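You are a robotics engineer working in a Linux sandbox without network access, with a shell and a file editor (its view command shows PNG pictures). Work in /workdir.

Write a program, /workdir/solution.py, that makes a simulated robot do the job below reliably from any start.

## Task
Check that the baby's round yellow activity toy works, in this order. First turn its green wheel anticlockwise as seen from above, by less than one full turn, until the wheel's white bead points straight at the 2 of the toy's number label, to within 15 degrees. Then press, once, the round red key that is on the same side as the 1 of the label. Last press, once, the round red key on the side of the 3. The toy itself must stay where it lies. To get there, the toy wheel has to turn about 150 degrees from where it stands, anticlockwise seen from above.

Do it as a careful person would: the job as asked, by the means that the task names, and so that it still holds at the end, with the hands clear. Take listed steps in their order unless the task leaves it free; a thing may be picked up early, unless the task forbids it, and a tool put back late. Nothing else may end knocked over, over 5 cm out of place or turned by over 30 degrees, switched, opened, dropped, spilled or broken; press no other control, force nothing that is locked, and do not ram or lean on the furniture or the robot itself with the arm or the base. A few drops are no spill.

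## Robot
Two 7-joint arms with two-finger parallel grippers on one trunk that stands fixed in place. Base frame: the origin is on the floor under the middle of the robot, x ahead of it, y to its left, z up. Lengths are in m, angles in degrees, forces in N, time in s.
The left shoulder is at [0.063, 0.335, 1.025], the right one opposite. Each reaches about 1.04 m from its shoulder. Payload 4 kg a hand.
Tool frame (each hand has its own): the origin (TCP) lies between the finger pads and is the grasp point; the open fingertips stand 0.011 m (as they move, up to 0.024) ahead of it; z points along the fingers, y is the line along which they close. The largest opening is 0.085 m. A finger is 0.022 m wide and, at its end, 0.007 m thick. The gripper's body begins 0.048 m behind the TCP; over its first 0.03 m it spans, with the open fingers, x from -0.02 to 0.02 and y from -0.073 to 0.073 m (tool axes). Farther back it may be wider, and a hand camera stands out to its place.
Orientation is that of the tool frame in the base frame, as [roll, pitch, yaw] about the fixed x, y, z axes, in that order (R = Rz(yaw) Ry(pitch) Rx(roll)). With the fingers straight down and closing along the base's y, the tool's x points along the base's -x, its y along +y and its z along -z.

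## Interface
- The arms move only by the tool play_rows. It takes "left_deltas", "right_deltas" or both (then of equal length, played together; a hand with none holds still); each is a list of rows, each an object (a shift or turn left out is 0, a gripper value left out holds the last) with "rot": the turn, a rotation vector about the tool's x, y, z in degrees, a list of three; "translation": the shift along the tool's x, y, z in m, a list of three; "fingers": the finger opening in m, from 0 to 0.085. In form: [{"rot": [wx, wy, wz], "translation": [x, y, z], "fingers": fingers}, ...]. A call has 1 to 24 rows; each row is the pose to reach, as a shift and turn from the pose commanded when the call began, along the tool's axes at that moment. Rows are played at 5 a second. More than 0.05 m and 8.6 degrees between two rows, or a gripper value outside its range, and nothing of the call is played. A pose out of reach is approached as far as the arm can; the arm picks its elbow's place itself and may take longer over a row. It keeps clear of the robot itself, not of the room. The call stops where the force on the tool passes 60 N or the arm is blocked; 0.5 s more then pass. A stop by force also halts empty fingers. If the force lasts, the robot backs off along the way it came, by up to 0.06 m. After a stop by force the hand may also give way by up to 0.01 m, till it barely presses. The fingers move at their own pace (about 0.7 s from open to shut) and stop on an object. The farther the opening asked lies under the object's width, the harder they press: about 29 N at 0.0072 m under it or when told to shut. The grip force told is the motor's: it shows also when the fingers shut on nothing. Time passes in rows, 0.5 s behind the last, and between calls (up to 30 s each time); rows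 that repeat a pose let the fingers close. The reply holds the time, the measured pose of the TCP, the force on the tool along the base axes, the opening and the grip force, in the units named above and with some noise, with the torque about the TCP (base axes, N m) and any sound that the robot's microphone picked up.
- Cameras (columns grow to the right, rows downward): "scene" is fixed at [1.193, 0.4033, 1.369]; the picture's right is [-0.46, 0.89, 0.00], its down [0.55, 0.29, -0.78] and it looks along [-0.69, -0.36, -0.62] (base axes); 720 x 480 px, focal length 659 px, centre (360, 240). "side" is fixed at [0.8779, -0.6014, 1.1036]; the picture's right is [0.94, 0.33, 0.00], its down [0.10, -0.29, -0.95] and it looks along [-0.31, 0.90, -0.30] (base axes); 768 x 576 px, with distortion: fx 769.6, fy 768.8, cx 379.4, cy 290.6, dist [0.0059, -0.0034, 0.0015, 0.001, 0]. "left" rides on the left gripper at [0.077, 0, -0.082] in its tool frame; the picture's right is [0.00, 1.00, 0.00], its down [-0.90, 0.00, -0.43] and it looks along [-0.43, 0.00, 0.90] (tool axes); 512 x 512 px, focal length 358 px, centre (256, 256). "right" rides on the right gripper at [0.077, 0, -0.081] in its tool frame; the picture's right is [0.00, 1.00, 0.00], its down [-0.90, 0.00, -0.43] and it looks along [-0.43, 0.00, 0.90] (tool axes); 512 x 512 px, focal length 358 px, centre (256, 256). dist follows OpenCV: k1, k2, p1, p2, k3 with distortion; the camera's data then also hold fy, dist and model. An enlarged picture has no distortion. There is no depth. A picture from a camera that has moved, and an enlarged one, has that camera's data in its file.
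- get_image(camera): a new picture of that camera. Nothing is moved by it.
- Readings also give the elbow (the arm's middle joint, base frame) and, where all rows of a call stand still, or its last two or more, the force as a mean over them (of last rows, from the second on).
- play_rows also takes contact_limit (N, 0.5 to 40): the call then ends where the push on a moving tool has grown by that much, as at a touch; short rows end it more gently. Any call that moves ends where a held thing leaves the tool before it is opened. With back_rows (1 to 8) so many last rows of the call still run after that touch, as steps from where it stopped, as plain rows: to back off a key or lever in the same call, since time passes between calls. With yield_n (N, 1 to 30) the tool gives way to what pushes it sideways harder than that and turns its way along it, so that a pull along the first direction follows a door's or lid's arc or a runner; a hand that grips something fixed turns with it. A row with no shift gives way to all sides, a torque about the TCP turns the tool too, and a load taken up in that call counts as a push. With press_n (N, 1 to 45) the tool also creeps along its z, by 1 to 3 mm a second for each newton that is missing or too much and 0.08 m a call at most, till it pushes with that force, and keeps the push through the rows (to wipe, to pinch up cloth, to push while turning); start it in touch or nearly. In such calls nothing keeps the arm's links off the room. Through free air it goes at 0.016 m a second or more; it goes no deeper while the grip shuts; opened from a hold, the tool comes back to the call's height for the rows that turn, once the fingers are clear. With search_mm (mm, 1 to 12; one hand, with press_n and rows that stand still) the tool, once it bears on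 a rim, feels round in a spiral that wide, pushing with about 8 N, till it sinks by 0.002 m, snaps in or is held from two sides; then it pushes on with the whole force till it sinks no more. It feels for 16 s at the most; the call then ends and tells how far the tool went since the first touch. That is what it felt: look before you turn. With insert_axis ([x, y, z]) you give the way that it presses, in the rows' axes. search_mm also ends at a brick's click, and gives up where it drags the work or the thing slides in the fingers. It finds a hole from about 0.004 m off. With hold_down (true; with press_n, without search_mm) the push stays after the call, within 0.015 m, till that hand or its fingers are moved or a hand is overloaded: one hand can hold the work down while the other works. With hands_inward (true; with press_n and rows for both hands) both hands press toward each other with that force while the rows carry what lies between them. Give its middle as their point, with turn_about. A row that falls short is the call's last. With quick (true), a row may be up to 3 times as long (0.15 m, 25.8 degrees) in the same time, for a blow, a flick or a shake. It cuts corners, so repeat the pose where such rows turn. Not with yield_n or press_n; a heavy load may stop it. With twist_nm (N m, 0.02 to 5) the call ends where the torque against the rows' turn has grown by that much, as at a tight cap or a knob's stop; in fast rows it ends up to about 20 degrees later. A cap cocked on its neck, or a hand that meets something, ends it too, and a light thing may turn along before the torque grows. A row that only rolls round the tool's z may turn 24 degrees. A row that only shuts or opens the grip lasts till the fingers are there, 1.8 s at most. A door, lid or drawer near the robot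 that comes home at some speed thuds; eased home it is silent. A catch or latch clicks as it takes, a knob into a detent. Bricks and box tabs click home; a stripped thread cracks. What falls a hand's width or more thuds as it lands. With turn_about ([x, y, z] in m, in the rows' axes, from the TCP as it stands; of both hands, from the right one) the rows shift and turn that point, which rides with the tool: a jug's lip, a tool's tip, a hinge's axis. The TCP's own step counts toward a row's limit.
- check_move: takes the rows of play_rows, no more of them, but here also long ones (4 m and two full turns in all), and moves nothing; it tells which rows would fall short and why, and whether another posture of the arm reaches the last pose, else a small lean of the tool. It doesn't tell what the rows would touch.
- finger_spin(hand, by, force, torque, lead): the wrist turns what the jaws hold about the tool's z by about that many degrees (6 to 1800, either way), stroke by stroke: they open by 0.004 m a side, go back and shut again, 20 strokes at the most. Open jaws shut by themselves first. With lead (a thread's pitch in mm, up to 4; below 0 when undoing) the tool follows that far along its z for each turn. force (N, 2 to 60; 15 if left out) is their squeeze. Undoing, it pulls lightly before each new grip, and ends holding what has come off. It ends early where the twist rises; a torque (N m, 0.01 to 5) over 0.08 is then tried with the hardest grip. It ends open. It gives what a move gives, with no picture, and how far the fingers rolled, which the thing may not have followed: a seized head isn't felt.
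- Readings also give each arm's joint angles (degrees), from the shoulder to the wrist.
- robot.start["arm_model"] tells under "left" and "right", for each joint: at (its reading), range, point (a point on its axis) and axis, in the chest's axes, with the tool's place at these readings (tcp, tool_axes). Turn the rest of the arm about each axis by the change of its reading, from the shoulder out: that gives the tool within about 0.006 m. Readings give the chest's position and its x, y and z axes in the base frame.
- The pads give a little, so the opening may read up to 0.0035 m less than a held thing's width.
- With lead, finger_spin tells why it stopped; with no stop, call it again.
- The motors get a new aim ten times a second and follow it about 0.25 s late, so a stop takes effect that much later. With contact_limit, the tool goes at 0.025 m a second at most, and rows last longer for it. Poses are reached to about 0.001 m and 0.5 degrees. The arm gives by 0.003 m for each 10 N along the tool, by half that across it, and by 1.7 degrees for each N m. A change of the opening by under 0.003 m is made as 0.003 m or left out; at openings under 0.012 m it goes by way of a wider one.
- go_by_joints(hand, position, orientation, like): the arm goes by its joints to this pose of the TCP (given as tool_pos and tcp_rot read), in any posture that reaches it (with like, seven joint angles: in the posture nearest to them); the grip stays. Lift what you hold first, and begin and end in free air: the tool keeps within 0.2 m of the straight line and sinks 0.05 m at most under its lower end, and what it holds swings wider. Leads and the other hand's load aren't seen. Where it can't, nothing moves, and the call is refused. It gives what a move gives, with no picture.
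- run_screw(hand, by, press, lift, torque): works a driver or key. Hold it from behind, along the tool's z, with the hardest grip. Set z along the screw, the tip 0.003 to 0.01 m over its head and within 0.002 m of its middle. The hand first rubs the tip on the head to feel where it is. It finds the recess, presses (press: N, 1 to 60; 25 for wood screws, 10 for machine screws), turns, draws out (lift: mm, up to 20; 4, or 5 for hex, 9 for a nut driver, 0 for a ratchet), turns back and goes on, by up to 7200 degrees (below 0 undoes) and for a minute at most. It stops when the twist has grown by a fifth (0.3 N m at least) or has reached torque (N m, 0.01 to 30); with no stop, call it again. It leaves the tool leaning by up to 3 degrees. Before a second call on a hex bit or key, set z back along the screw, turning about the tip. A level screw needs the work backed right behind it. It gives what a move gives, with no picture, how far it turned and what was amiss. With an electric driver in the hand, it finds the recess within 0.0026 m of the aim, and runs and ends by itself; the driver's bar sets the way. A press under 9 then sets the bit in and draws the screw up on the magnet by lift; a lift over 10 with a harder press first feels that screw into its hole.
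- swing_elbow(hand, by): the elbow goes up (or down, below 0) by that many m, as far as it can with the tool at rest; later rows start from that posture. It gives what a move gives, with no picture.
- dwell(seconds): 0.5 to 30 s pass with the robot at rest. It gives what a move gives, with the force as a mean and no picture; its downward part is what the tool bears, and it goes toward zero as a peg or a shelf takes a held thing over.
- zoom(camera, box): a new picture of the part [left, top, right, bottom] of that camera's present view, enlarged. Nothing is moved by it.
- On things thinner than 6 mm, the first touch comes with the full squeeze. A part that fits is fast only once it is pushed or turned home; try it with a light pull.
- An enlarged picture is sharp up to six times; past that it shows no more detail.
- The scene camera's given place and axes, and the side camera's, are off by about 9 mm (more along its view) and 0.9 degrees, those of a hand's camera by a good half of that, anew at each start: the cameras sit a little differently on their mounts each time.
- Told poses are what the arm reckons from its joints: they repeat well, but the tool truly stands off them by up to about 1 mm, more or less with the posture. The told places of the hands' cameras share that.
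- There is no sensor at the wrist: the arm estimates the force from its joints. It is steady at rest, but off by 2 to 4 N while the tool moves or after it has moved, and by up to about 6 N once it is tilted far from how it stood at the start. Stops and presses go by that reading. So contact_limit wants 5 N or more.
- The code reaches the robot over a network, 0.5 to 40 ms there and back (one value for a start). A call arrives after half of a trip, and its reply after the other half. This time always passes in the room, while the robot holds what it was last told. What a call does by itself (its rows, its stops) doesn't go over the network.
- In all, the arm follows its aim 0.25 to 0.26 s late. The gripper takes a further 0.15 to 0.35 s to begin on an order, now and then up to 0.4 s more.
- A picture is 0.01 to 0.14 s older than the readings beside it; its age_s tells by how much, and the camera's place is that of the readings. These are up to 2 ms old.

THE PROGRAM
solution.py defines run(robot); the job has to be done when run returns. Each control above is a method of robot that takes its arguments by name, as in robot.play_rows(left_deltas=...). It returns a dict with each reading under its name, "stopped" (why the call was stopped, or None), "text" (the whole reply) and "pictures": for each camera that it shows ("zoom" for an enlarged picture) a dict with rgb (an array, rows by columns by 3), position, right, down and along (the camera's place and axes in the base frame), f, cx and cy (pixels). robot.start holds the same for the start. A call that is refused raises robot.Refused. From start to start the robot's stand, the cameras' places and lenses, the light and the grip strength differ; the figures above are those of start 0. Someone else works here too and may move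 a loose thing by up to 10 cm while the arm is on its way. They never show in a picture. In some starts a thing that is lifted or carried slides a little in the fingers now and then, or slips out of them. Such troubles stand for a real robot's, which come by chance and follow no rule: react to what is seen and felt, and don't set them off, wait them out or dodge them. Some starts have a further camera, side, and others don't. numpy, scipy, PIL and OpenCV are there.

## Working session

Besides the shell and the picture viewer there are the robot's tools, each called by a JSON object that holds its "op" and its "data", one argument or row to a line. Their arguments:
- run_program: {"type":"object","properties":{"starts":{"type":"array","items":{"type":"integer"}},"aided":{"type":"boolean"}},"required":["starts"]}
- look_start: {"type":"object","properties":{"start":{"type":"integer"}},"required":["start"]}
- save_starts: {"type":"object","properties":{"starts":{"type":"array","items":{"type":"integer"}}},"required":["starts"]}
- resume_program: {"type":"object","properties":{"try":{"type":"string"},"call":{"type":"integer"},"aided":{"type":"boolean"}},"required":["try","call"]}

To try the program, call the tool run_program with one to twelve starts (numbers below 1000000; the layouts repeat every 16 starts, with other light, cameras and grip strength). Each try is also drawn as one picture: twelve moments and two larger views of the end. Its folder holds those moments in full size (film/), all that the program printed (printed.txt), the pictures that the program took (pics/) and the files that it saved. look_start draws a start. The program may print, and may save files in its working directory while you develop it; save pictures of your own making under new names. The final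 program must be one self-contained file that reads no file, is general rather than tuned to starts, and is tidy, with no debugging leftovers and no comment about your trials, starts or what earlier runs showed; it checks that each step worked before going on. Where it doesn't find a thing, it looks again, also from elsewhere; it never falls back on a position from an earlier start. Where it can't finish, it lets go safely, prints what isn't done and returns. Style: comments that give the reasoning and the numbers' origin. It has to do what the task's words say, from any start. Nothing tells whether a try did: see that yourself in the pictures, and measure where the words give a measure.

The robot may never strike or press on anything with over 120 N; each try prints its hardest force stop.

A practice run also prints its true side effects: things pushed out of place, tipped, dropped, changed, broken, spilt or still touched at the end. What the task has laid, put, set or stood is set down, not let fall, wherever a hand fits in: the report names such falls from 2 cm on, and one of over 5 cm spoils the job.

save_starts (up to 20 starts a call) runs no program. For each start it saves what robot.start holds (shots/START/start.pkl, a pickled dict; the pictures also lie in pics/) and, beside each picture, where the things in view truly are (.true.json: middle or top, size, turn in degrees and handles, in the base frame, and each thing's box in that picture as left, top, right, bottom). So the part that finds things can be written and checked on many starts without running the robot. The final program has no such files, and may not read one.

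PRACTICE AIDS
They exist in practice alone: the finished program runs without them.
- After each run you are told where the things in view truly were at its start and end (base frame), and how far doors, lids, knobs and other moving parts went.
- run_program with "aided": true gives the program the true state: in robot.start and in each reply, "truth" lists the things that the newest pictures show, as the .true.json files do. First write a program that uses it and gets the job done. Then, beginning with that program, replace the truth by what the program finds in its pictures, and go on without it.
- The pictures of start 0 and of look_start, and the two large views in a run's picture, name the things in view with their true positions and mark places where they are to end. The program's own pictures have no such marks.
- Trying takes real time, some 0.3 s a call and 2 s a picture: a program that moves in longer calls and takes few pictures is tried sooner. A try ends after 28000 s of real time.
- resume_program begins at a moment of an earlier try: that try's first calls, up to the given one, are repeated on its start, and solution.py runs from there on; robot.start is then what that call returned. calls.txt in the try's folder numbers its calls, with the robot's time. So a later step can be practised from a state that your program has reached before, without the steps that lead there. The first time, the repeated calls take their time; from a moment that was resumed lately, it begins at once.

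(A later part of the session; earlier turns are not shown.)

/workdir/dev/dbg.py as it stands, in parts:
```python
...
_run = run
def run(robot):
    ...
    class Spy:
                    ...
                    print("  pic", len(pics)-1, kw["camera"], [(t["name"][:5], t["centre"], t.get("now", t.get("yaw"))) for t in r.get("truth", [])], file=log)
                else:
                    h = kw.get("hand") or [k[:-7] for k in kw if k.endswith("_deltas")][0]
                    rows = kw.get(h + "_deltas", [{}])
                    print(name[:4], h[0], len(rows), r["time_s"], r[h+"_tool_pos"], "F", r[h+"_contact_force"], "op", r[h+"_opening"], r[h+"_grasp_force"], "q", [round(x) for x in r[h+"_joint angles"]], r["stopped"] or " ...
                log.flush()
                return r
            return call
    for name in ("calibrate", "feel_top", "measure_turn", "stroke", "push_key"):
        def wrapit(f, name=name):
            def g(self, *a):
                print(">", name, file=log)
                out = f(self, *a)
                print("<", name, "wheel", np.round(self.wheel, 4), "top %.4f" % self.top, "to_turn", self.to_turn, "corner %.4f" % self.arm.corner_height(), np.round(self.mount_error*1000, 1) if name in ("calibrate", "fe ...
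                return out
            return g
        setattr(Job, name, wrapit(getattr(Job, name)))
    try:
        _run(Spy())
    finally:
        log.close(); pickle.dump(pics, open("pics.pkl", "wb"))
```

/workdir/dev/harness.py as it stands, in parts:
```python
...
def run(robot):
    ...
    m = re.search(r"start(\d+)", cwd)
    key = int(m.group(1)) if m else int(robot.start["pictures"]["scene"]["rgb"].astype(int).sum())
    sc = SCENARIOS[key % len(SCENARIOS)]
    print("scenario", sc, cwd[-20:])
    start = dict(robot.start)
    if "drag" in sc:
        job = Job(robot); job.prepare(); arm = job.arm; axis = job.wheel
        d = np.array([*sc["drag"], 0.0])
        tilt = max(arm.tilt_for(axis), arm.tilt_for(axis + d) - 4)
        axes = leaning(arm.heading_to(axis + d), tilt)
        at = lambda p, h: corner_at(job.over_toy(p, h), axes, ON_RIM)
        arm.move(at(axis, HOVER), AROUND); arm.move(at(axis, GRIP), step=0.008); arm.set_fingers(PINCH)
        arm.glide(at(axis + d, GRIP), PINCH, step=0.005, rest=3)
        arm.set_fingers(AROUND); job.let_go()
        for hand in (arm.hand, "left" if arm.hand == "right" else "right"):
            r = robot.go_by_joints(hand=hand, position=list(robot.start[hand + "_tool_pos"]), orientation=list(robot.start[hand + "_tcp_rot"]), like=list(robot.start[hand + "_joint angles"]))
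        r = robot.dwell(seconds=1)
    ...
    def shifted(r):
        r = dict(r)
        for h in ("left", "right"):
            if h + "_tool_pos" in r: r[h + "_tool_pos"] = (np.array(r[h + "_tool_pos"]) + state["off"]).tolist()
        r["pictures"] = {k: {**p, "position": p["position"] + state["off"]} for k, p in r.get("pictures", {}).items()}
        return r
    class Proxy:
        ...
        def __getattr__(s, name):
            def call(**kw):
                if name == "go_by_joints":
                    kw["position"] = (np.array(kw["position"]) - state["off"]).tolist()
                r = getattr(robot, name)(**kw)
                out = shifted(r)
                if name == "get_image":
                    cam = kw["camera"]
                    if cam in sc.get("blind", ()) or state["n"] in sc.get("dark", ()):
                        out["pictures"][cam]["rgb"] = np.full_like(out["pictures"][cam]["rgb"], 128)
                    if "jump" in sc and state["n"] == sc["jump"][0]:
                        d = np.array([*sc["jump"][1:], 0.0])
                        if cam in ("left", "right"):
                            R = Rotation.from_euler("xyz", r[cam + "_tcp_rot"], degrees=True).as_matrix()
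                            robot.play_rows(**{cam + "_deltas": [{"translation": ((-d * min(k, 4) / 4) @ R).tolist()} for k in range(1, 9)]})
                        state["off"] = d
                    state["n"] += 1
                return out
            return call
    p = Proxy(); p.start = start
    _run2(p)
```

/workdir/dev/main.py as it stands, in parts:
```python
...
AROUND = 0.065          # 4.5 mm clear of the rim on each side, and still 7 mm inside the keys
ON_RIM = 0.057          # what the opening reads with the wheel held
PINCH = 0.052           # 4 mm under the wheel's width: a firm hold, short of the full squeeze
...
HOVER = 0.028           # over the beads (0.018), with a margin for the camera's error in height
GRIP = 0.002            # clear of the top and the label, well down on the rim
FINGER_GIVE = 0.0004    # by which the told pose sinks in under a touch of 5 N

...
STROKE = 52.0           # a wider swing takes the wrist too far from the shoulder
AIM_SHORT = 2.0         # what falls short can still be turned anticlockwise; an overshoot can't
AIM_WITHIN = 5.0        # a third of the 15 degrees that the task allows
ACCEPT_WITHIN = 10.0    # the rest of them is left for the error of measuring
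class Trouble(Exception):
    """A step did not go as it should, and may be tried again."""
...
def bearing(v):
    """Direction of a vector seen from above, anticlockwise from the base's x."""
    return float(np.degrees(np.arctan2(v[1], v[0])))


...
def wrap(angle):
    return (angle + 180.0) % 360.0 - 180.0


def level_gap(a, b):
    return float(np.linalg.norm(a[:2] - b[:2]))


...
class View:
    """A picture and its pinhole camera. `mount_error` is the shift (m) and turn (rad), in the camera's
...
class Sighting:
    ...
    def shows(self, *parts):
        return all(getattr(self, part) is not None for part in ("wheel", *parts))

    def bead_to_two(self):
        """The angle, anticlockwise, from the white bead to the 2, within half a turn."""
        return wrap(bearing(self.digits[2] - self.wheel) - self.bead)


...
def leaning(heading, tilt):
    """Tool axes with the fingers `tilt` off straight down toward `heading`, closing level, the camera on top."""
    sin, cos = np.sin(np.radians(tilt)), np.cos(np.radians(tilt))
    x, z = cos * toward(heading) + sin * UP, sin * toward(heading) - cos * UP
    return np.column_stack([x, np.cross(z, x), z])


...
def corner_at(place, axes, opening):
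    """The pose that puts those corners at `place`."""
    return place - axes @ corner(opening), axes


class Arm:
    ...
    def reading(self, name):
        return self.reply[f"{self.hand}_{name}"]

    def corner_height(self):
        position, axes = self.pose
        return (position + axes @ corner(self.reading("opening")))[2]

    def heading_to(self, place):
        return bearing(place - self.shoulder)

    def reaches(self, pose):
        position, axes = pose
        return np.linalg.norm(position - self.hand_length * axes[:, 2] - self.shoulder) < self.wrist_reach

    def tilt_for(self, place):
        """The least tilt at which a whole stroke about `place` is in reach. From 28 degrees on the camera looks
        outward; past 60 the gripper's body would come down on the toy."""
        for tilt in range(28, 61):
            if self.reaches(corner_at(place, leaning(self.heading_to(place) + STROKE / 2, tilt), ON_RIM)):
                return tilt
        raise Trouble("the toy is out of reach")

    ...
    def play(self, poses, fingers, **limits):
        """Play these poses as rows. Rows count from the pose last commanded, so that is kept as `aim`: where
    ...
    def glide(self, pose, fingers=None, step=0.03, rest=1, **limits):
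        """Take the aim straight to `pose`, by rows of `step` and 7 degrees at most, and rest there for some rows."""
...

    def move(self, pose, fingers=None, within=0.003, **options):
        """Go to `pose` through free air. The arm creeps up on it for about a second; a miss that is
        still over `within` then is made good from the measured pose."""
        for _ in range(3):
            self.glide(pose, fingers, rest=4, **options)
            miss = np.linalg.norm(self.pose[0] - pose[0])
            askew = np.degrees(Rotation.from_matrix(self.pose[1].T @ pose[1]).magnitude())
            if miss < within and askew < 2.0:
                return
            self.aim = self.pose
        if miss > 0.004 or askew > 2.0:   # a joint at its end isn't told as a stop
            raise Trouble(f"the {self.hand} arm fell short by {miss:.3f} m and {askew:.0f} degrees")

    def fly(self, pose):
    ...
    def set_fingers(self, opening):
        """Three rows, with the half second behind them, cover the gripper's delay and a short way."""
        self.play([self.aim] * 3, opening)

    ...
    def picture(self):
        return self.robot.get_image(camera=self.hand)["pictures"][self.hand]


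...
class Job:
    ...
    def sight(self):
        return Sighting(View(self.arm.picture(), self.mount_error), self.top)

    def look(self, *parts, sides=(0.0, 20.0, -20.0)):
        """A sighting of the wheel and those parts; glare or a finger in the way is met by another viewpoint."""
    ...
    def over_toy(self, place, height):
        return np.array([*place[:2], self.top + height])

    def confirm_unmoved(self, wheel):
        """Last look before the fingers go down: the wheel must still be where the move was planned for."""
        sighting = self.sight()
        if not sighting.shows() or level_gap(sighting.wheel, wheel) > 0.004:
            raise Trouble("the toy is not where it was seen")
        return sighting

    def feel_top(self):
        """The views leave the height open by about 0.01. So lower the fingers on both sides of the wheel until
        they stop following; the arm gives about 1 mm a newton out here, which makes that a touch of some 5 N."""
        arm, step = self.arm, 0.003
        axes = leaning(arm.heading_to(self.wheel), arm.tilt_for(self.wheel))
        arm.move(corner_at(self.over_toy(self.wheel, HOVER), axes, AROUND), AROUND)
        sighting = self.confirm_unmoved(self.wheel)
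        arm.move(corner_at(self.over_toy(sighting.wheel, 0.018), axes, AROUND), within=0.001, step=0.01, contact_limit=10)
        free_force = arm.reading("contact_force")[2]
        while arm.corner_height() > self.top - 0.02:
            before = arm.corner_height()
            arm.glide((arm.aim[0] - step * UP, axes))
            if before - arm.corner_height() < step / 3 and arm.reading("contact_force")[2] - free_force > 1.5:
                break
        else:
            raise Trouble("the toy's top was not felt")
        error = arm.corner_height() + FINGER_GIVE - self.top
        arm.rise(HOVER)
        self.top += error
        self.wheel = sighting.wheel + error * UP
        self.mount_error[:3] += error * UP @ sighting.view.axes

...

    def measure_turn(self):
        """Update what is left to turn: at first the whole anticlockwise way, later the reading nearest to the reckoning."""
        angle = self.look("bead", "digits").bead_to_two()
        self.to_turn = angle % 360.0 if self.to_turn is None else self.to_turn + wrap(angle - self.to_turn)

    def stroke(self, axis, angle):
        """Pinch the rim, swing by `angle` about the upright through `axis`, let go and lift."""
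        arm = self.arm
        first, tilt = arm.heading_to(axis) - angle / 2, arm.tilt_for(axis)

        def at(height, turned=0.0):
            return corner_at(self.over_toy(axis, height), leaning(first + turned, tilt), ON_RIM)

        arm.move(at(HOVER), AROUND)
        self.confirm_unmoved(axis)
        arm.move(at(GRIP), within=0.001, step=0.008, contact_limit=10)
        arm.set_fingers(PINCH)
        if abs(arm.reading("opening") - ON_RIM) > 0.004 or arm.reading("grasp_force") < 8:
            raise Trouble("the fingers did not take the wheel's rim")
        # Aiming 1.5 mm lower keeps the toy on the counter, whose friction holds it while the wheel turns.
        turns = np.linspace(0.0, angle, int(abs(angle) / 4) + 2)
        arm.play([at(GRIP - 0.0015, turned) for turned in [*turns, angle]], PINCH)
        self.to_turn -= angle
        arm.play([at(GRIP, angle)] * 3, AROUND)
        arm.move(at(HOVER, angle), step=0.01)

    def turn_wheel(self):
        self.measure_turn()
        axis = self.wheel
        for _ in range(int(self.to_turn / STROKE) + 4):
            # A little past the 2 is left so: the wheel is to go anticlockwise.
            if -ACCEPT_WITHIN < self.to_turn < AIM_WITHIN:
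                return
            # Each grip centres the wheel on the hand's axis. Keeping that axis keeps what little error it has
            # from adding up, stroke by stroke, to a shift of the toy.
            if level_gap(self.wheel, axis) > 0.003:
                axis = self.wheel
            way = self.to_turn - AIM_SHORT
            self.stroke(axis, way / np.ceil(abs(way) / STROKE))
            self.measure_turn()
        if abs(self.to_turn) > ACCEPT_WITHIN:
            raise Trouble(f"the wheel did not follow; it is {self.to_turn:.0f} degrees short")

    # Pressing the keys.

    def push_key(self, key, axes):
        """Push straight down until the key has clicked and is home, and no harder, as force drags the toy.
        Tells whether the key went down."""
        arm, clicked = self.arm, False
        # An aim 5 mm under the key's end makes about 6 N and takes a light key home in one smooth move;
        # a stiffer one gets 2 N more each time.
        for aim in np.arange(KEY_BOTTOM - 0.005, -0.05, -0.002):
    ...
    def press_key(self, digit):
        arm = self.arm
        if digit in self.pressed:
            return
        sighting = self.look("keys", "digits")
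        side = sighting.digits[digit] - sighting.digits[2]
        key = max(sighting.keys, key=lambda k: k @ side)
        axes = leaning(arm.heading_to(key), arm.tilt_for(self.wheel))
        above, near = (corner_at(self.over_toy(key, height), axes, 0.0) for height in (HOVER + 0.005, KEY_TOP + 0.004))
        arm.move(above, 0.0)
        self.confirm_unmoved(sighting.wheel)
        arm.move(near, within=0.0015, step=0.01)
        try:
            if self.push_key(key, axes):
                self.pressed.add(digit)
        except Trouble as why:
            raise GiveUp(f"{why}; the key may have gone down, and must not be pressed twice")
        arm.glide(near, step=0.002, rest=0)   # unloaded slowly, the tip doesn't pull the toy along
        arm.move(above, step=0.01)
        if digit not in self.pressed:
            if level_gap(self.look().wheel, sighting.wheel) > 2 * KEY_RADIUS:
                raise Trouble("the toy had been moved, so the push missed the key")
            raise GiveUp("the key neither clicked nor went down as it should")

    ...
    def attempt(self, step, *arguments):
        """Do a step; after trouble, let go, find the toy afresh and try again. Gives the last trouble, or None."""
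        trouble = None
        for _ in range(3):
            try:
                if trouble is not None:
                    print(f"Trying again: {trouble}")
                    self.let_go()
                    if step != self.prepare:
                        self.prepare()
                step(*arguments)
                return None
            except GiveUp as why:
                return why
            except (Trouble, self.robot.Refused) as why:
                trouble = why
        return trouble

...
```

```bash
cd /workdir && python3 - <<'E'
s=open('dev/main.py').read()
def rep(a,b):
    global s
    assert s.count(a)==1,(s.count(a),a)
    s=s.replace(a,b)
rep('''GRIP = 0.002            # clear of the top and the label, well down on the rim
''','''GRIP_LOW = 0.0008       # 0.0005 lower, a pinch clamps the top as well and would turn the whole toy
GRIP_HIGH = 0.0026      # 0.0005 higher, it misses the rim's widest place and rides up the dome
GRIP = (GRIP_LOW + GRIP_HIGH) / 2
''')
rep('''        still over `within` then is made good from the measured pose."""
        for _ in range(3):
            self.glide(pose, fingers, rest=4, **options)
            miss = np.linalg.norm(self.pose[0] - pose[0])
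            askew = np.degrees(Rotation.from_matrix(self.pose[1].T @ pose[1]).magnitude())
            if miss < within and askew < 2.0:
                return
            self.aim = self.pose
        if miss > 0.004 or askew > 2.0:   # a joint at its end isn't told as a stop
            raise Trouble(f"the {self.hand} arm fell short by {miss:.3f} m and {askew:.0f} degrees")
''','''        still over `within` then (one number, or one for each axis) is made good from the measured pose."""
        for _ in range(4):
            self.glide(pose, fingers, rest=4, **options)
            miss = np.abs(self.pose[0] - pose[0])
            askew = np.degrees(Rotation.from_matrix(self.pose[1].T @ pose[1]).magnitude())
            if (miss < within).all() and askew < 2.0:
                return
            self.aim = self.pose
        if miss.max() > 0.004 or askew > 2.0:   # a joint at its end isn't told as a stop
            raise Trouble(f"the {self.hand} arm fell short by {miss.max():.3f} m and {askew:.0f} degrees")
''')
rep("def move(self, pose, fingers=None, within=0.003, **options):","def move(self, pose, fingers=None, within=0.002, **options):")
rep('''    def confirm_unmoved(self, wheel):
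        """Last look before the fingers go down: the wheel must still be where the move was planned for."""
        sighting = self.sight()
        if not sighting.shows() or level_gap(sighting.wheel, wheel) > 0.004:
''','''    def confirm_unmoved(self):
        """Last look before the fingers go down: the wheel must still be where the move was planned for."""
        sighting = self.sight()
        if not sighting.shows() or level_gap(sighting.wheel, self.wheel) > 0.004:
''')
rep("sighting = self.confirm_unmoved(self.wheel)","sighting = self.confirm_unmoved()")
rep("self.confirm_unmoved(sighting.wheel)","self.confirm_unmoved()")
a=s.index("    def measure_turn(self):"); b=s.index("    # Pressing the keys.")
s=s[:a]+'''    def measure_turn(self):
        """Update what is left to turn: at first the whole anticlockwise way, later the reading nearest to the reckoning."""
        sighting = self.look("bead", "digits")
        angle = sighting.bead_to_two()
        self.to_turn = angle % 360.0 if self.to_turn is None else self.to_turn + wrap(angle - self.to_turn)
        return sighting

    def take_rim(self, pose):
        """Pinch the rim at `pose`. The arm may settle 1 mm off its aim, too much for so thin a rim, so the
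        height is set by the measured pose and checked again with the wheel held."""
        arm = self.arm
        for _ in range(3):
            arm.move(pose, within=(0.0015, 0.0015, 0.0004), step=0.008, contact_limit=10)
            arm.set_fingers(PINCH)
            held = abs(arm.reading("opening") - ON_RIM) < 0.002 and arm.reading("grasp_force") > 8
            if held and GRIP_LOW < arm.corner_height() - self.top < GRIP_HIGH:
                return
            arm.set_fingers(AROUND)
        raise Trouble("the fingers did not take the wheel's rim")

    def stroke(self, axis, angle, digits):
        """Pinch the rim, swing by `angle` about the upright through `axis`, let go and lift.
        `digits` tells how the label lay before."""
        arm = self.arm
        first, tilt = arm.heading_to(axis) - angle / 2, arm.tilt_for(axis)

        def at(height, turned=0.0):
            return corner_at(self.over_toy(axis, height), leaning(first + turned, tilt), ON_RIM)

        arm.move(at(HOVER), AROUND)
        self.confirm_unmoved()
        self.take_rim(at(GRIP))
        # Aiming 1.5 mm lower keeps the toy on the counter, whose friction holds it while the wheel turns.
        swing = [at(GRIP - 0.0015, turned) for turned in np.linspace(0.0, angle, int(abs(angle) / 4) + 2)]
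        # After the first 12 degrees the label shows whether it does hold; if not, swinging back undoes that.
        arm.play(swing[:4], PINCH)
        now = read_label(View(arm.picture(), self.mount_error), axis, self.top)
        if now is not None and abs(wrap(bearing(now[3] - now[1]) - bearing(digits[3] - digits[1]))) > 6.0:
            arm.play(swing[:4][::-1], PINCH)
            raise Trouble("the toy turned along with its wheel")
        arm.play(swing[4:] + swing[-1:], PINCH)
        self.to_turn -= angle
        arm.play([at(GRIP, angle)] * 3, AROUND)
        arm.move(at(HOVER, angle), step=0.01)

    def turn_wheel(self):
        sighting = self.measure_turn()
        axis = self.wheel
        for _ in range(int(abs(self.to_turn) / STROKE) + 4):
            # A little past the 2 is left so: the wheel is to go anticlockwise.
            if -ACCEPT_WITHIN < self.to_turn < AIM_WITHIN:
                return
            # Each grip centres the wheel on the hand's axis. Keeping that axis keeps the few mm that the camera
            # still errs by from adding up, stroke by stroke, to a shift of the toy.
            if level_gap(self.wheel, axis) > 0.005:
                axis = self.wheel
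            way = self.to_turn - AIM_SHORT
            self.stroke(axis, way / np.ceil(abs(way) / STROKE), sighting.digits)
            sighting = self.measure_turn()
        if abs(self.to_turn) > ACCEPT_WITHIN:
            raise Trouble(f"the wheel did not follow; it is {self.to_turn:.0f} degrees short")

'''+s[b:]
rep('''        trouble = None
        for _ in range(3):''','''        trouble = None
        for _ in range(4):''')
open('dev/main.py','w').write(s)

h=open('dev/harness.py').read()
h=h.replace("tilt = max(arm.tilt_for(axis), arm.tilt_for(axis + d) - 4)","tilt = next((t for t in range(30, 60) if arm.reaches(corner_at(axis + d, leaning(arm.heading_to(axis + d), t), ON_RIM))), 60)")
h=h.replace('r[cam + "_tcp_rot"]','state["last"][cam + "_tcp_rot"]')
h=h.replace('''                out = shifted(r)
''','''                out = shifted(r)
                if name != "get_image": state["last"] = r
''')
h=h.replace('''    p = Proxy()''','''    if "top" in sc:
        felt = Job.feel_top
        def wrong(self):
            felt(self); self.top += sc["top"]; Job.feel_top = felt
        Job.feel_top = wrong
    p = Proxy()''')
open('dev/harness.py','w').write(h)
d=open('dev/dbg.py').read()
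d=d.replace('"stroke", "push_key")','"take_rim", "stroke", "push_key")')
d=d.replace('''    try:
        _run(Spy())''','''    global read_label
    rl = read_label
    def read_label(view, wheel, top):
        out = rl(view, wheel, top)
        print("  label", None if out is None else round(bearing(out[3] - out[1]), 1), file=log)
        return out
    try:
        _run(Spy())''')
open('dev/dbg.py','w').write(d)
E
cat > dev/sc.py <<'E'

SCENARIOS = [
 {"top": -0.002},
 {"top": 0.002},
 {"drag": (0.06, 0.07)},
 {"jump": (2, -0.03, 0.09)},
 {"jump": (5, -0.02, -0.08)},
 {"jump": (14, 0.0, 0.06)},
 {"dark": (5, 7, 8, 9, 10, 11, 12, 13)},
 {},
]
E
cat dev/main.py dev/dbg.py dev/sc.py dev/harness.py > solution.py; python3 -c "import ast;ast.parse(open('solution.py').read())"
```

```text
(no output)
```

{"op": "run_program", "data": {
  "starts": [24,25,26,27,28,29,30,31]
}}

```text
start 24: the program ran to its end; ended at 314 s after 243 calls; force stops 0; side effects: none; picture: runs/012_start24/film.png
truly, at the start (base frame, m): toy wheel middle [0.868, 0.0, 0.759], turned to 60.0 degrees (shut 0.0, open 180.0); left toy key middle [0.832, 0.045, 0.754], slid to -0.0 (shut 0.0, open 0.003); right toy key middle [0.832, -0.045, 0.754], slid to -0.0 (shut 0.0, open 0.003)
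truly, at the end (base frame, m): toy wheel middle [0.866, 0.004, 0.759], turned to 209.6 degrees (shut 0.0, open 180.0); left toy key middle [0.909, 0.042, 0.754], slid to -0.0 (shut 0.0, open 0.003); right toy key middle [0.82, 0.038, 0.754], slid to -0.0 (shut 0.0, open 0.003); baby activity toy middle [0.866, 0.002, 0.737], turned -178.0 degrees
truly, parts that move: toy wheel turns from 0 (shut) to 180 (open) degrees: 60 at the start, 60 to 209.8 on the way, 209.6 at the end; left toy key slides from 0 (shut) to 3 (open) mm: -0 at the start, -0 to -0 on the way, -0 at the end; right toy key slides from 0 (shut) to 3 (open) mm: -0 at the start, -0 to -0 on the way, -0 at the end
scenario {'top': -0.002} dir/runs/012_start24
Trying again: the toy's wheel, bead and digits could not all be made out
Trying again: the toy's wheel, bead and digits could not all be made out
Trying again: the toy's wheel, bead and digits could not all be made out
Stopped: the toy's wheel, bead and digits could not all be made out. Not done: turn the wheel, press the key by the 1, press the key by the 3, check the wheel.

start 25: the program ran to its end; ended at 191 s after 145 calls; force stops 0; side effects: none; picture: runs/012_start25/film.png
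truly, at the start (base frame, m): toy wheel middle [0.818, 0.0, 0.759], turned to 60.0 degrees (shut 0.0, open 180.0); left toy key middle [0.782, 0.045, 0.754], slid to -0.0 (shut 0.0, open 0.003); right toy key middle [0.782, -0.045, 0.754], slid to -0.0 (shut 0.0, open 0.003); baby activity toy middle [0.82, 0.0, 0.736], turned -90.0 degrees
truly, at the end (base frame, m): toy wheel middle [0.819, 0.003, 0.759], turned to 209.6 degrees (shut 0.0, open 180.0); left toy key middle [0.782, 0.047, 0.754], slid to -0.0 (shut 0.0, open 0.003); right toy key middle [0.784, -0.043, 0.754], slid to -0.0 (shut 0.0, open 0.003); baby activity toy middle [0.821, 0.003, 0.737], turned -89.0 degrees
truly, parts that move: toy wheel turns from 0 (shut) to 180 (open) degrees: 60 at the start, 60 to 209.6 on the way, 209.6 at the end; left toy key slides from 0 (shut) to 3 (open) mm: -0 at the start, -0 to 3 on the way, -0 at the end; right toy key slides from 0 (shut) to 3 (open) mm: -0 at the start, -0 to 3 on the way, -0 at the end
scenario {'top': 0.002} dir/runs/012_start25
Trying again: the toy turned along with its wheel
Trying again: the toy turned along with its wheel
Done: the white bead is 3.7 degrees off the 2, and each key was pressed once.

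start 26: the program ran to its end; ended at 167 s after 112 calls; force stops 0; side effects: baby toy was pushed out of place; picture: runs/012_start26/film.png
truly, at the start (base frame, m): toy wheel middle [0.868, 0.0, 0.759], turned to 60.0 degrees (shut 0.0, open 180.0); left toy key middle [0.832, 0.045, 0.754], slid to -0.0 (shut 0.0, open 0.003); right toy key middle [0.832, -0.045, 0.754], slid to -0.0 (shut 0.0, open 0.003)
truly, at the end (base frame, m): toy wheel middle [0.929, 0.07, 0.759], turned to 210.7 degrees (shut 0.0, open 180.0); left toy key middle [0.892, 0.114, 0.754], slid to -0.0 (shut 0.0, open 0.003); right toy key middle [0.893, 0.024, 0.754], slid to -0.0 (shut 0.0, open 0.003); baby activity toy middle [0.931, 0.07, 0.737], turned -89.0 degrees
truly, parts that move: toy wheel turns from 0 (shut) to 180 (open) degrees: 60 at the start, 59.7 to 210.9 on the way, 210.7 at the end; left toy key slides from 0 (shut) to 3 (open) mm: -0 at the start, -0 to 3 on the way, -0 at the end; right toy key slides from 0 (shut) to 3 (open) mm: -0 at the start, -0 to 3 on the way, -0 at the end
scenario {'drag': (0.06, 0.07)} dir/runs/012_start26
Done: the white bead is 2.5 degrees off the 2, and each key was pressed once.

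start 27: the program ran to its end; ended at 112 s after 80 calls; force stops 0; side effects: none; picture: runs/012_start27/film.png
truly, at the start (base frame, m): toy wheel middle [0.868, 0.0, 0.759], turned to 60.0 degrees (shut 0.0, open 180.0); left toy key middle [0.832, 0.045, 0.754], slid to -0.0 (shut 0.0, open 0.003); right toy key middle [0.832, -0.045, 0.754], slid to -0.0 (shut 0.0, open 0.003); baby activity toy middle [0.87, 0.0, 0.736], turned -90.0 degrees
truly, at the end (base frame, m): toy wheel middle [0.869, -0.001, 0.759], turned to 211.2 degrees (shut 0.0, open 180.0); left toy key middle [0.833, 0.045, 0.754], slid to -0.0 (shut 0.0, open 0.003); right toy key middle [0.832, -0.045, 0.754], slid to -0.0 (shut 0.0, open 0.003); baby activity toy middle [0.871, -0.001, 0.737], turned -91.0 degrees
truly, parts that move: toy wheel turns from 0 (shut) to 180 (open) degrees: 60 at the start, 59.2 to 211.3 on the way, 211.2 at the end; left toy key slides from 0 (shut) to 3 (open) mm: -0 at the start, -0 to 3 on the way, -0 at the end; right toy key slides from 0 (shut) to 3 (open) mm: -0 at the start, -0 to 3 on the way, -0 at the end
scenario {'jump': (2, -0.03, 0.09)} dir/runs/012_start27
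Trying again: the views of the toy disagree
Done: the white bead is 2.5 degrees off the 2, and each key was pressed once.

start 28: the program ran to its end; ended at 144 s after 110 calls; force stops 0; side effects: none; picture: runs/012_start28/film.png
truly, at the start (base frame, m): toy wheel middle [0.868, 0.0, 0.759], turned to 60.0 degrees (shut 0.0, open 180.0); left toy key middle [0.832, 0.045, 0.754], slid to -0.0 (shut 0.0, open 0.003); right toy key middle [0.832, -0.045, 0.754], slid to -0.0 (shut 0.0, open 0.003); baby activity toy middle [0.87, 0.0, 0.736], turned -90.0 degrees
truly, at the end (base frame, m): toy wheel middle [0.867, -0.001, 0.759], turned to 213.2 degrees (shut 0.0, open 180.0); left toy key middle [0.834, 0.046, 0.754], slid to -0.0 (shut 0.0, open 0.003); right toy key middle [0.829, -0.044, 0.754], slid to -0.0 (shut 0.0, open 0.003); baby activity toy middle [0.869, -0.001, 0.737], turned -93.0 degrees
truly, parts that move: toy wheel turns from 0 (shut) to 180 (open) degrees: 60 at the start, 59.7 to 213.3 on the way, 213.2 at the end; left toy key slides from 0 (shut) to 3 (open) mm: -0 at the start, -0 to 3 on the way, -0 at the end; right toy key slides from 0 (shut) to 3 (open) mm: -0 at the start, -0 to 3 on the way, -0 at the end
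scenario {'jump': (5, -0.02, -0.08)} dir/runs/012_start28
Trying again: the toy is not where it was seen
Done: the white bead is 0.5 degrees off the 2, and each key was pressed once.

start 29: the program ran to its end; ended at 109 s after 77 calls; force stops 0; side effects: none; picture: runs/012_start29/film.png
truly, at the start (base frame, m): toy wheel middle [0.868, 0.0, 0.759], turned to 60.0 degrees (shut 0.0, open 180.0); left toy key middle [0.832, 0.045, 0.754], slid to -0.0 (shut 0.0, open 0.003); right toy key middle [0.832, -0.045, 0.754], slid to -0.0 (shut 0.0, open 0.003)
truly, at the end (base frame, m): toy wheel middle [0.867, 0.0, 0.759], turned to 213.2 degrees (shut 0.0, open 180.0); left toy key middle [0.832, 0.046, 0.754], slid to -0.0 (shut 0.0, open 0.003); right toy key middle [0.83, -0.044, 0.754], slid to -0.0 (shut 0.0, open 0.003); baby activity toy middle [0.869, 0.0, 0.737], turned -92.0 degrees
truly, parts that move: toy wheel turns from 0 (shut) to 180 (open) degrees: 60 at the start, 60 to 213.2 on the way, 213.2 at the end; left toy key slides from 0 (shut) to 3 (open) mm: -0 at the start, -0 to 3 on the way, -0 at the end; right toy key slides from 0 (shut) to 3 (open) mm: -0 at the start, -0 to 3 on the way, -0 at the end
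scenario {'jump': (14, 0.0, 0.06)} dir/runs/012_start29
Done: the white bead is 0.3 degrees off the 2, and each key was pressed once.

start 30: the program ran to its end; ended at 131 s after 103 calls; force stops 0; side effects: none; picture: runs/012_start30/film.png
truly, at the start (base frame, m): toy wheel middle [0.868, 0.0, 0.759], turned to 60.0 degrees (shut 0.0, open 180.0); left toy key middle [0.832, 0.045, 0.754], slid to -0.0 (shut 0.0, open 0.003); right toy key middle [0.832, -0.045, 0.754], slid to -0.0 (shut 0.0, open 0.003)
truly, at the end (base frame, m): toy wheel middle [0.865, 0.001, 0.759], turned to 211.3 degrees (shut 0.0, open 180.0); left toy key middle [0.83, 0.047, 0.754], slid to -0.0 (shut 0.0, open 0.003); right toy key middle [0.829, -0.043, 0.754], slid to -0.0 (shut 0.0, open 0.003); baby activity toy middle [0.867, 0.001, 0.737], turned -91.0 degrees
truly, parts that move: toy wheel turns from 0 (shut) to 180 (open) degrees: 60 at the start, 60 to 211.8 on the way, 211.3 at the end; left toy key slides from 0 (shut) to 3 (open) mm: -0 at the start, -0 to 3 on the way, -0 at the end; right toy key slides from 0 (shut) to 3 (open) mm: -0 at the start, -0 to 3 on the way, -0 at the end
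scenario {'dark': (5, 7, 8, 9, 10, 11, 12, 13)} dir/runs/012_start30
Trying again: the toy was not found
Done: the white bead is 2.3 degrees off the 2, and each key was pressed once.

start 31: the program ran to its end; ended at 108 s after 76 calls; force stops 0; side effects: none; picture: runs/012_start31/film.png
truly, at the start (base frame, m): toy wheel middle [0.868, 0.0, 0.759], turned to 60.0 degrees (shut 0.0, open 180.0); left toy key middle [0.832, 0.045, 0.754], slid to -0.0 (shut 0.0, open 0.003); right toy key middle [0.832, -0.045, 0.754], slid to -0.0 (shut 0.0, open 0.003)
truly, at the end (base frame, m): toy wheel middle [0.869, -0.002, 0.759], turned to 211.3 degrees (shut 0.0, open 180.0); left toy key middle [0.832, 0.042, 0.754], slid to -0.0 (shut 0.0, open 0.003); right toy key middle [0.834, -0.048, 0.754], slid to -0.0 (shut 0.0, open 0.003); baby activity toy middle [0.871, -0.002, 0.737], turned -89.0 degrees
truly, parts that move: toy wheel turns from 0 (shut) to 180 (open) degrees: 60 at the start, 58.1 to 211.4 on the way, 211.3 at the end; left toy key slides from 0 (shut) to 3 (open) mm: -0 at the start, -0 to 2.9 on the way, -0 at the end; right toy key slides from 0 (shut) to 3 (open) mm: -0 at the start, -0 to 3 on the way, -0 at the end
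scenario {} dir/runs/012_start31
Done: the white bead is 2.1 degrees off the 2, and each key was pressed once.
```

```bash
cd /workdir && cut -c1-175 runs/012_start24/log.txt | sed -n 24,112p
```

```text
play l 2 24.9 [0.8644, 0.0009, 0.7738] F [-1.9, 1.3, 0.0] op 0.0653 0.1 q [24, 72, 6, 42, -10, 30, 5]  
play l 2 25.8 [0.865, 0.0008, 0.7727] F [-1.4, 0.9, 2.8] op 0.0655 0.5 q [24, 72, 6, 42, -10, 30, 5]  
play l 2 26.7 [0.8649, 0.0008, 0.7726] F [-1.5, 1.4, 4.8] op 0.0655 0.7 q [24, 72, 6, 42, -10, 30, 5]  
play l 4 28.0 [0.864, 0.0013, 0.7997] F [-0.5, 0.5, -0.1] op 0.0653 0.1 q [24, 70, 6, 42, -9, 32, 5]  
< feel_top wheel [8.668e-01 6.000e-04 7.574e-01] top 0.7504 to_turn None corner 0.7791 [ 3.4  4.9 -2.9  0.5  0.1  0.3]
> measure_turn
play l 6 29.8 [0.8211, 0.0198, 0.8326] F [0.6, 1.2, 0.0] op 0.0853 0.1 q [24, 60, 4, 59, -9, 26, 7]  
  pic 5 left []
  label -90.8
< measure_turn wheel [8.667e-01 8.000e-04 7.554e-01] top 0.7504 to_turn 153.22657162933444 corner 0.8173 
> stroke
play l 8 31.9 [0.8637, 0.0031, 0.8001] F [-1.0, 1.1, 0.4] op 0.0653 0.0 q [12, 76, -16, 30, -7, 45, 39]  
  pic 6 left []
  label None
> take_rim
play l 8 34.4 [0.8639, 0.0026, 0.7745] F [-0.2, 1.6, -0.2] op 0.0653 0.2 q [12, 78, -16, 30, -7, 43, 40]  
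play l 3 36.7 [0.864, 0.0029, 0.7747] F [-0.8, 2.9, 3.1] op 0.0571 18.7 q [12, 78, -16, 31, -7, 42, 40]  
< take_rim wheel [8.667e-01 8.000e-04 7.554e-01] top 0.7504 to_turn 153.22657162933444 corner 0.7525 
play l 4 38.0 [0.8636, 0.0021, 0.7745] F [0.3, 3.3, 4.0] op 0.0571 19.0 q [16, 74, -8, 40, -7, 33, 25]  
  pic 7 left []
  label None
play l 11 40.8 [0.8633, 0.0006, 0.7745] F [1.6, 1.5, 4.2] op 0.0571 18.8 q [35, 77, 27, 33, -7, 42, -34]  
play l 3 41.9 [0.8627, 0.0006, 0.7739] F [2.1, 0.8, 1.4] op 0.0655 0.1 q [35, 77, 27, 33, -7, 41, -34]  
play l 7 43.8 [0.8632, 0.0004, 0.8006] F [-0.8, 0.0, 0.5] op 0.0655 0.0 q [35, 75, 26, 33, -7, 44, -34]  
< stroke wheel [8.667e-01 8.000e-04 7.554e-01] top 0.7504 to_turn 102.8177144195563 corner 0.7800 
> measure_turn
play l 8 45.9 [0.8211, 0.0201, 0.831] F [0.2, 0.9, 0.1] op 0.0853 0.0 q [23, 60, 3, 59, -6, 26, 5]  
  pic 8 left []
  label -38.1
< measure_turn wheel [0.8668 0.0032 0.7554] top 0.7504 to_turn 149.46735410618987 corner 0.8157 
> stroke
play l 8 48.1 [0.864, 0.0026, 0.8003] F [0.3, 1.4, -0.7] op 0.0653 0.1 q [12, 76, -18, 31, -4, 44, 37]  
  pic 9 left []
  label None
> take_rim
play l 8 50.5 [0.8635, 0.002, 0.7741] F [-1.4, 0.6, -0.5] op 0.0653 0.0 q [12, 78, -18, 32, -4, 41, 38]  
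play l 3 52.6 [0.8636, 0.0022, 0.7746] F [-1.3, -0.2, -0.2] op 0.0568 18.7 q [12, 77, -18, 32, -4, 41, 38]  
< take_rim wheel [0.8668 0.0032 0.7554] top 0.7504 to_turn 149.46735410618987 corner 0.7524 
play l 4 54.0 [0.8636, 0.0017, 0.7746] F [2.2, 1.9, 2.5] op 0.0568 19.2 q [16, 74, -10, 40, -4, 32, 23]  
  pic 10 left []
  label None
play l 11 56.7 [0.8631, 0.0009, 0.7746] F [1.7, 0.8, 3.3] op 0.0568 18.6 q [34, 77, 24, 33, -4, 41, -34]  
play l 3 57.8 [0.8629, 0.001, 0.7741] F [0.4, 0.4, 0.3] op 0.0653 0.0 q [34, 77, 24, 33, -4, 41, -34]  
play l 7 59.8 [0.8633, 0.0004, 0.8008] F [0.2, 1.2, 0.6] op 0.0653 0.1 q [34, 75, 24, 32, -4, 44, -34]  
< stroke wheel [0.8668 0.0032 0.7554] top 0.7504 to_turn 100.31156940412657 corner 0.7802 
> measure_turn
play l 8 61.9 [0.8208, 0.0223, 0.8307] F [-0.4, 1.2, 0.1] op 0.0853 0.1 q [22, 60, 1, 59, -3, 25, 3]  
  pic 11 left []
  label -1.8
< measure_turn wheel [0.8648 0.0027 0.7554] top 0.7504 to_turn 148.56326274861595 corner 0.8154 
> stroke
play l 8 64.0 [0.8637, 0.0026, 0.8003] F [0.5, 0.5, -0.8] op 0.0653 0.0 q [11, 76, -20, 32, -1, 43, 36]  
  pic 12 left []
  label None
> take_rim
play l 8 66.5 [0.8638, 0.0026, 0.7741] F [-0.9, 3.2, 0.5] op 0.0653 0.1 q [11, 78, -20, 32, -2, 41, 37]  
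play l 3 68.6 [0.8637, 0.0024, 0.7746] F [-0.3, 1.5, 1.2] op 0.0568 19.4 q [11, 78, -20, 32, -1, 41, 37]  
< take_rim wheel [0.8648 0.0027 0.7554] top 0.7504 to_turn 148.56326274861595 corner 0.7524 
play l 4 69.9 [0.8635, 0.0013, 0.7745] F [0.2, 1.0, 3.6] op 0.0568 18.9 q [15, 74, -12, 40, -1, 32, 21]  
  pic 13 left []
  label None
play l 11 72.7 [0.8633, 0.001, 0.7745] F [1.6, 2.2, 6.3] op 0.0568 18.7 q [34, 76, 22, 34, -2, 40, -35]  
play l 3 74.6 [0.8631, 0.0004, 0.7745] F [1.0, 1.1, 0.6] op 0.0653 0.0 q [34, 76, 22, 33, -2, 41, -35]  
play l 7 77.2 [0.8632, 0.0, 0.8012] F [-0.1, 0.3, -0.2] op 0.0653 0.2 q [33, 74, 22, 33, -2, 43, -34]  
< stroke wheel [0.8648 0.0027 0.7554] top 0.7504 to_turn 99.70884183241063 corner 0.7806 
> measure_turn
play l 8 79.4 [0.8204, 0.0217, 0.8322] F [1.0, 1.1, 0.9] op 0.0853 0.1 q [22, 60, 0, 57, -1, 28, 1]  
  pic 14 left []
  label 48.5
< measure_turn wheel [0.8644 0.0027 0.7554] top 0.7504 to_turn 145.45591535682127 corner 0.8170 
> stroke
play l 8 81.5 [0.8638, 0.0023, 0.8006] F [-0.5, 0.1, 1.0] op 0.0653 0.1 q [11, 76, -21, 32, 0, 43, 35]  
  pic 15 left []
  label 48.2
> take_rim
play l 8 84.0 [0.864, 0.0024, 0.7742] F [0.3, 0.2, 0.1] op 0.0653 0.1 q [11, 78, -21, 32, 0, 41, 36]  
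play l 3 86.5 [0.8641, 0.0026, 0.7746] F [0.7, 0.0, 0.9] op 0.0571 19.1 q [11, 78, -21, 32, 0, 41, 36]  
< take_rim wheel [0.8644 0.0027 0.7554] top 0.7504 to_turn 145.45591535682127 corner 0.7524 
play l 4 87.8 [0.8645, 0.0028, 0.7746] F [0.8, 0.4, 3.4] op 0.0571 18.9 q [15, 74, -12, 40, 0, 32, 19]  
  pic 16 left []
  label None
play l 10 90.4 [0.8634, 0.001, 0.7746] F [0.0, 3.0, 4.4] op 0.0571 19.2 q [33, 76, 21, 34, 0, 40, -35]  
play l 3 91.5 [0.8632, 0.001, 0.7742] F [0.8, 1.6, 0.0] op 0.0653 0.0 q [33, 76, 20, 33, 0, 41, -35]  
play l 7 93.4 [0.8633, 0.0008, 0.8004] F [0.5, 0.8, -0.5] op 0.0653 0.1 q [33, 74, 20, 33, 0, 43, -34]  
< stroke wheel [0.8644 0.0027 0.7554] top 0.7504 to_turn 97.63727690454752 corner 0.7798 
> measure_turn
play l 8 95.6 [0.8197, 0.0213, 0.8318] F [-0.4, 0.3, 0.0] op 0.0853 0.1 q [22, 60, -1, 58, 1, 27, 0]  
  pic 17 left []
  label 94.4
```

```bash
cd /workdir && grep -v "^  pic" runs/012_start25/log.txt | cut -c1-150 | sed -n 18,105p
```

```text
play l 2 23.6 [0.8201, 0.0013, 0.7796] F [-1.6, 1.6, 0.3] op 0.0652 0.1 q [24, 69, 1, 44, -2, 39, 1]  
play l 2 24.5 [0.8201, 0.0014, 0.7767] F [-0.3, 1.1, -0.5] op 0.0652 0.1 q [24, 69, 1, 44, -2, 38, 1]  
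play l 2 25.4 [0.8203, 0.0012, 0.7737] F [-0.3, 1.6, -0.2] op 0.0652 0.0 q [24, 69, 1, 44, -2, 38, 1]  
play l 2 26.3 [0.8207, 0.0011, 0.7729] F [1.5, 0.3, 2.5] op 0.0655 0.4 q [24, 69, 1, 44, -2, 38, 1]  
play l 4 27.6 [0.8213, 0.0019, 0.8015] F [-0.8, 1.0, -1.4] op 0.0652 0.2 q [24, 68, 1, 43, -2, 41, 1]  
< feel_top wheel [0.8184 0.0013 0.7577] top 0.7547 to_turn None corner 0.7809 [ 2.  -2.8  0.2 -1.6  3.2  0. ]
> measure_turn
play l 6 29.4 [0.7846, 0.0182, 0.8392] F [-0.7, 2.3, 0.8] op 0.0851 0.0 q [23, 58, 1, 57, -1, 37, 1]  
  label -91.2
< measure_turn wheel [0.818  0.0017 0.7597] top 0.7547 to_turn 153.16821998729665 corner 0.8243 
> stroke
play l 8 31.6 [0.8186, 0.0017, 0.8055] F [-1.4, 1.7, -2.0] op 0.0652 0.1 q [14, 71, -15, 36, -1, 50, 33]  
  label None
> take_rim
play l 8 34.0 [0.8186, 0.002, 0.7795] F [-0.5, 0.6, 0.4] op 0.0652 0.0 q [14, 73, -15, 36, -1, 47, 34]  
play l 5 35.5 [0.8183, 0.0009, 0.7783] F [-0.1, 0.8, -0.4] op 0.0652 0.0 q [14, 73, -15, 36, -1, 47, 34]  
play l 5 37.1 [0.8185, 0.0014, 0.7792] F [0.7, -0.1, -0.4] op 0.0652 0.0 q [14, 73, -15, 36, -1, 47, 34]  
play l 5 38.6 [0.8186, 0.0015, 0.7791] F [-1.7, 1.5, -0.9] op 0.0652 0.0 q [14, 73, -15, 36, -1, 47, 34]  
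play l 3 40.1 [0.8189, 0.0008, 0.7816] F [0.5, 0.3, 3.4] op 0.0527 1.0 q [14, 73, -15, 36, -1, 48, 34]  
play l 3 41.6 [0.8186, 0.0012, 0.7785] F [-1.5, 0.8, -1.0] op 0.0655 0.0 q [14, 73, -15, 36, -1, 47, 34]  
play l 5 43.2 [0.8187, 0.0012, 0.7786] F [-1.5, 0.7, -1.2] op 0.0655 0.1 q [14, 73, -15, 36, -1, 47, 34]  
play l 3 44.7 [0.8185, 0.0011, 0.7787] F [-1.0, 0.8, -1.0] op 0.0569 18.2 q [14, 73, -15, 36, -1, 47, 34]  
< take_rim wheel [0.818  0.0017 0.7597] top 0.7547 to_turn 153.16821998729665 corner 0.7563 
play l 4 46.0 [0.819, 0.001, 0.7788] F [-2.6, 0.4, 2.3] op 0.0569 18.4 q [18, 70, -9, 42, -1, 41, 20]  
  label -82.6
play l 4 47.4 [0.8186, 0.0011, 0.7789] F [-3.0, -0.7, 2.7] op 0.0563 17.2 q [14, 73, -15, 36, -1, 48, 34]  
play l 3 48.9 [0.8185, 0.0012, 0.7778] F [-1.9, 2.6, -1.2] op 0.0661 0.0 q [14, 74, -15, 36, -1, 48, 34]  
play l 4 50.2 [0.8191, 0.0009, 0.8174] F [-1.7, 0.9, -0.2] op 0.0655 0.2 q [14, 71, -15, 34, -1, 52, 33]  
play l 5 51.8 [0.7737, 0.0211, 0.8974] F [0.1, 1.9, -1.1] op 0.0851 0.0 q [12, 57, -16, 50, -1, 50, 32]  
> calibrate
go_b l 1 54.1 [0.7855, 0.0322, 0.9462] F [-0.5, 1.7, -1.1] op 0.0851 0.0 q [22, 52, -1, 50, 1, 50, 0]  
  label -90.6
play l 10 56.7 [0.8019, 0.0346, 0.8354] F [-1.2, 0.9, -1.3] op 0.0851 0.0 q [8, 68, -21, 39, -1, 54, 45]  
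  label -90.5
play l 14 60.1 [0.7835, -0.0047, 0.835] F [0.0, 1.3, 0.2] op 0.0851 0.1 q [39, 66, 23, 42, -2, 52, -44]  
  label -90.8
  label -90.7
< calibrate wheel [0.8191 0.0013 0.7579] top 0.7529 to_turn 153.16821998729665 corner 0.8201 [ 2.  -2.3  0.2 -0.3  4.6  0.2]
play l 10 62.8 [0.8214, 0.0016, 0.8017] F [-0.8, 1.3, 0.1] op 0.0652 0.0 q [24, 68, 1, 43, -2, 41, 2]  
  label -90.5
play l 6 64.6 [0.8207, 0.0008, 0.7911] F [-1.0, 2.4, -0.3] op 0.0652 0.0 q [24, 68, 1, 43, -2, 40, 1]  
play l 2 65.5 [0.821, 0.0009, 0.788] F [0.0, 0.9, 1.6] op 0.0652 0.1 q [24, 69, 1, 43, -2, 40, 1]  
play l 2 66.4 [0.821, 0.001, 0.7851] F [0.3, 2.0, 0.1] op 0.0652 0.1 q [24, 69, 1, 43, -2, 40, 1]  
play l 2 67.3 [0.8209, 0.0007, 0.7823] F [-2.1, -0.4, 0.0] op 0.0652 0.1 q [24, 69, 1, 43, -2, 40, 1]  
play l 2 68.3 [0.8211, 0.0005, 0.7799] F [-1.5, 0.6, -0.5] op 0.0652 0.0 q [24, 69, 1, 43, -2, 39, 1]  
play l 2 69.2 [0.8208, 0.0009, 0.7767] F [-0.5, 1.7, -0.6] op 0.0652 0.1 q [24, 69, 1, 44, -2, 39, 2]  
play l 2 70.1 [0.8209, 0.0007, 0.7739] F [-0.2, 0.7, 0.2] op 0.0652 0.1 q [24, 70, 1, 44, -2, 39, 2]  
play l 2 71.0 [0.8211, 0.0002, 0.7729] F [-0.4, 1.1, 2.1] op 0.0655 0.1 q [24, 70, 1, 44, -2, 39, 1]  
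play l 4 72.4 [0.8214, 0.0004, 0.8009] F [-2.0, 1.2, 0.5] op 0.0652 0.1 q [24, 68, 1, 43, -2, 42, 1]  
> measure_turn
play l 6 74.1 [0.7859, 0.0177, 0.8388] F [-0.5, 1.2, -0.3] op 0.0851 0.0 q [23, 59, 1, 56, -2, 37, 2]  
  label -90.4
< measure_turn wheel [0.8191 0.0014 0.7577] top 0.7527 to_turn 151.2481892588587 corner 0.8240 
> stroke
play l 8 76.3 [0.8197, 0.0014, 0.8034] F [-1.7, 0.7, -1.5] op 0.0652 0.0 q [14, 71, -15, 36, -1, 49, 33]  
  label None
> take_rim
play l 8 78.7 [0.8201, 0.0013, 0.7768] F [-2.1, 0.5, 0.4] op 0.0652 0.0 q [14, 73, -15, 36, -1, 47, 33]  
play l 3 80.2 [0.8201, 0.0017, 0.7773] F [-2.2, -0.1, 0.0] op 0.0569 18.2 q [14, 73, -14, 36, -1, 47, 33]  
< take_rim wheel [0.8191 0.0014 0.7577] top 0.7527 to_turn 151.2481892588587 corner 0.7549 
play l 4 81.6 [0.8207, 0.002, 0.7773] F [-2.3, 1.5, 2.1] op 0.0569 18.9 q [18, 70, -8, 42, -1, 41, 19]  
  label None
play l 11 84.3 [0.8207, 0.0026, 0.7774] F [0.2, 2.4, 2.5] op 0.0569 17.9 q [33, 72, 17, 38, -2, 46, -32]  
play l 3 85.5 [0.8206, 0.0021, 0.7769] F [-1.7, 2.4, -1.2] op 0.0652 0.1 q [33, 73, 16, 37, -2, 47, -31]  
play l 7 87.4 [0.8199, 0.0018, 0.8034] F [-1.9, 0.2, -0.5] op 0.0652 0.0 q [32, 71, 16, 36, -2, 50, -31]  
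< stroke wheel [0.8191 0.0014 0.7577] top 0.7527 to_turn 101.49879283923914 corner 0.7828 
> measure_turn
play l 8 89.5 [0.7856, 0.0179, 0.8394] F [-0.1, 1.2, -0.2] op 0.0851 0.0 q [23, 58, 0, 57, -1, 36, 1]  
  label -91.0
< measure_turn wheel [0.8205 0.0032 0.7577] top 0.7527 to_turn 98.98932280130424 corner 0.8245 
> stroke
play l 8 91.7 [0.8199, 0.0016, 0.8029] F [-1.6, 1.0, 1.1] op 0.0652 0.1 q [15, 71, -15, 36, 0, 49, 32]  
  label None
> take_rim
play l 8 94.2 [0.8203, 0.0014, 0.7772] F [-1.8, 0.6, 1.4] op 0.0652 0.1 q [14, 73, -15, 36, 0, 47, 32]  
play l 5 95.7 [0.8191, 0.0008, 0.7765] F [-1.4, 1.0, 1.7] op 0.0652 0.0 q [14, 73, -15, 37, 0, 46, 32]  
play l 3 97.7 [0.8193, 0.0012, 0.7767] F [-0.3, 0.6, 0.9] op 0.0572 18.6 q [14, 73, -15, 37, 0, 46, 32]  
< take_rim wheel [0.8205 0.0032 0.7577] top 0.7527 to_turn 98.98932280130424 corner 0.7544 
play l 4 99.0 [0.8195, 0.0011, 0.7767] F [1.6, 1.0, 3.3] op 0.0572 18.7 q [18, 70, -9, 42, 0, 40, 18]  
  label -82.2
play l 4 100.4 [0.8188, 0.0008, 0.7766] F [-2.0, 1.2, 1.0] op 0.0572 19.0 q [14, 73, -15, 37, 0, 46, 32]  
play l 3 101.9 [0.8188, 0.0008, 0.7754] F [-2.7, 1.3, 0.9] op 0.0655 0.1 q [14, 73, -15, 37, 0, 46, 32]  
play l 4 103.2 [0.8185, 0.0008, 0.815] F [-0.8, 1.5, -1.8] op 0.0655 0.1 q [15, 70, -15, 36, 0, 50, 31]  
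play l 5 104.8 [0.7721, 0.0211, 0.8948] F [-1.4, 1.3, -1.2] op 0.0851 0.0 q [12, 57, -16, 52, 0, 48, 30]  
> calibrate
go_b l 1 107.1 [0.7876, 0.0303, 0.9455] F [-1.6, 1.7, 0.7] op 0.0851 0.0 q [22, 53, -1, 49, 1, 51, 0]  
  label -90.7
play l 10 109.7 [0.8018, 0.0354, 0.837] F [-0.7, 1.9, -0.8] op 0.0851 0.1 q [8, 68, -21, 39, 0, 54, 46]  
```

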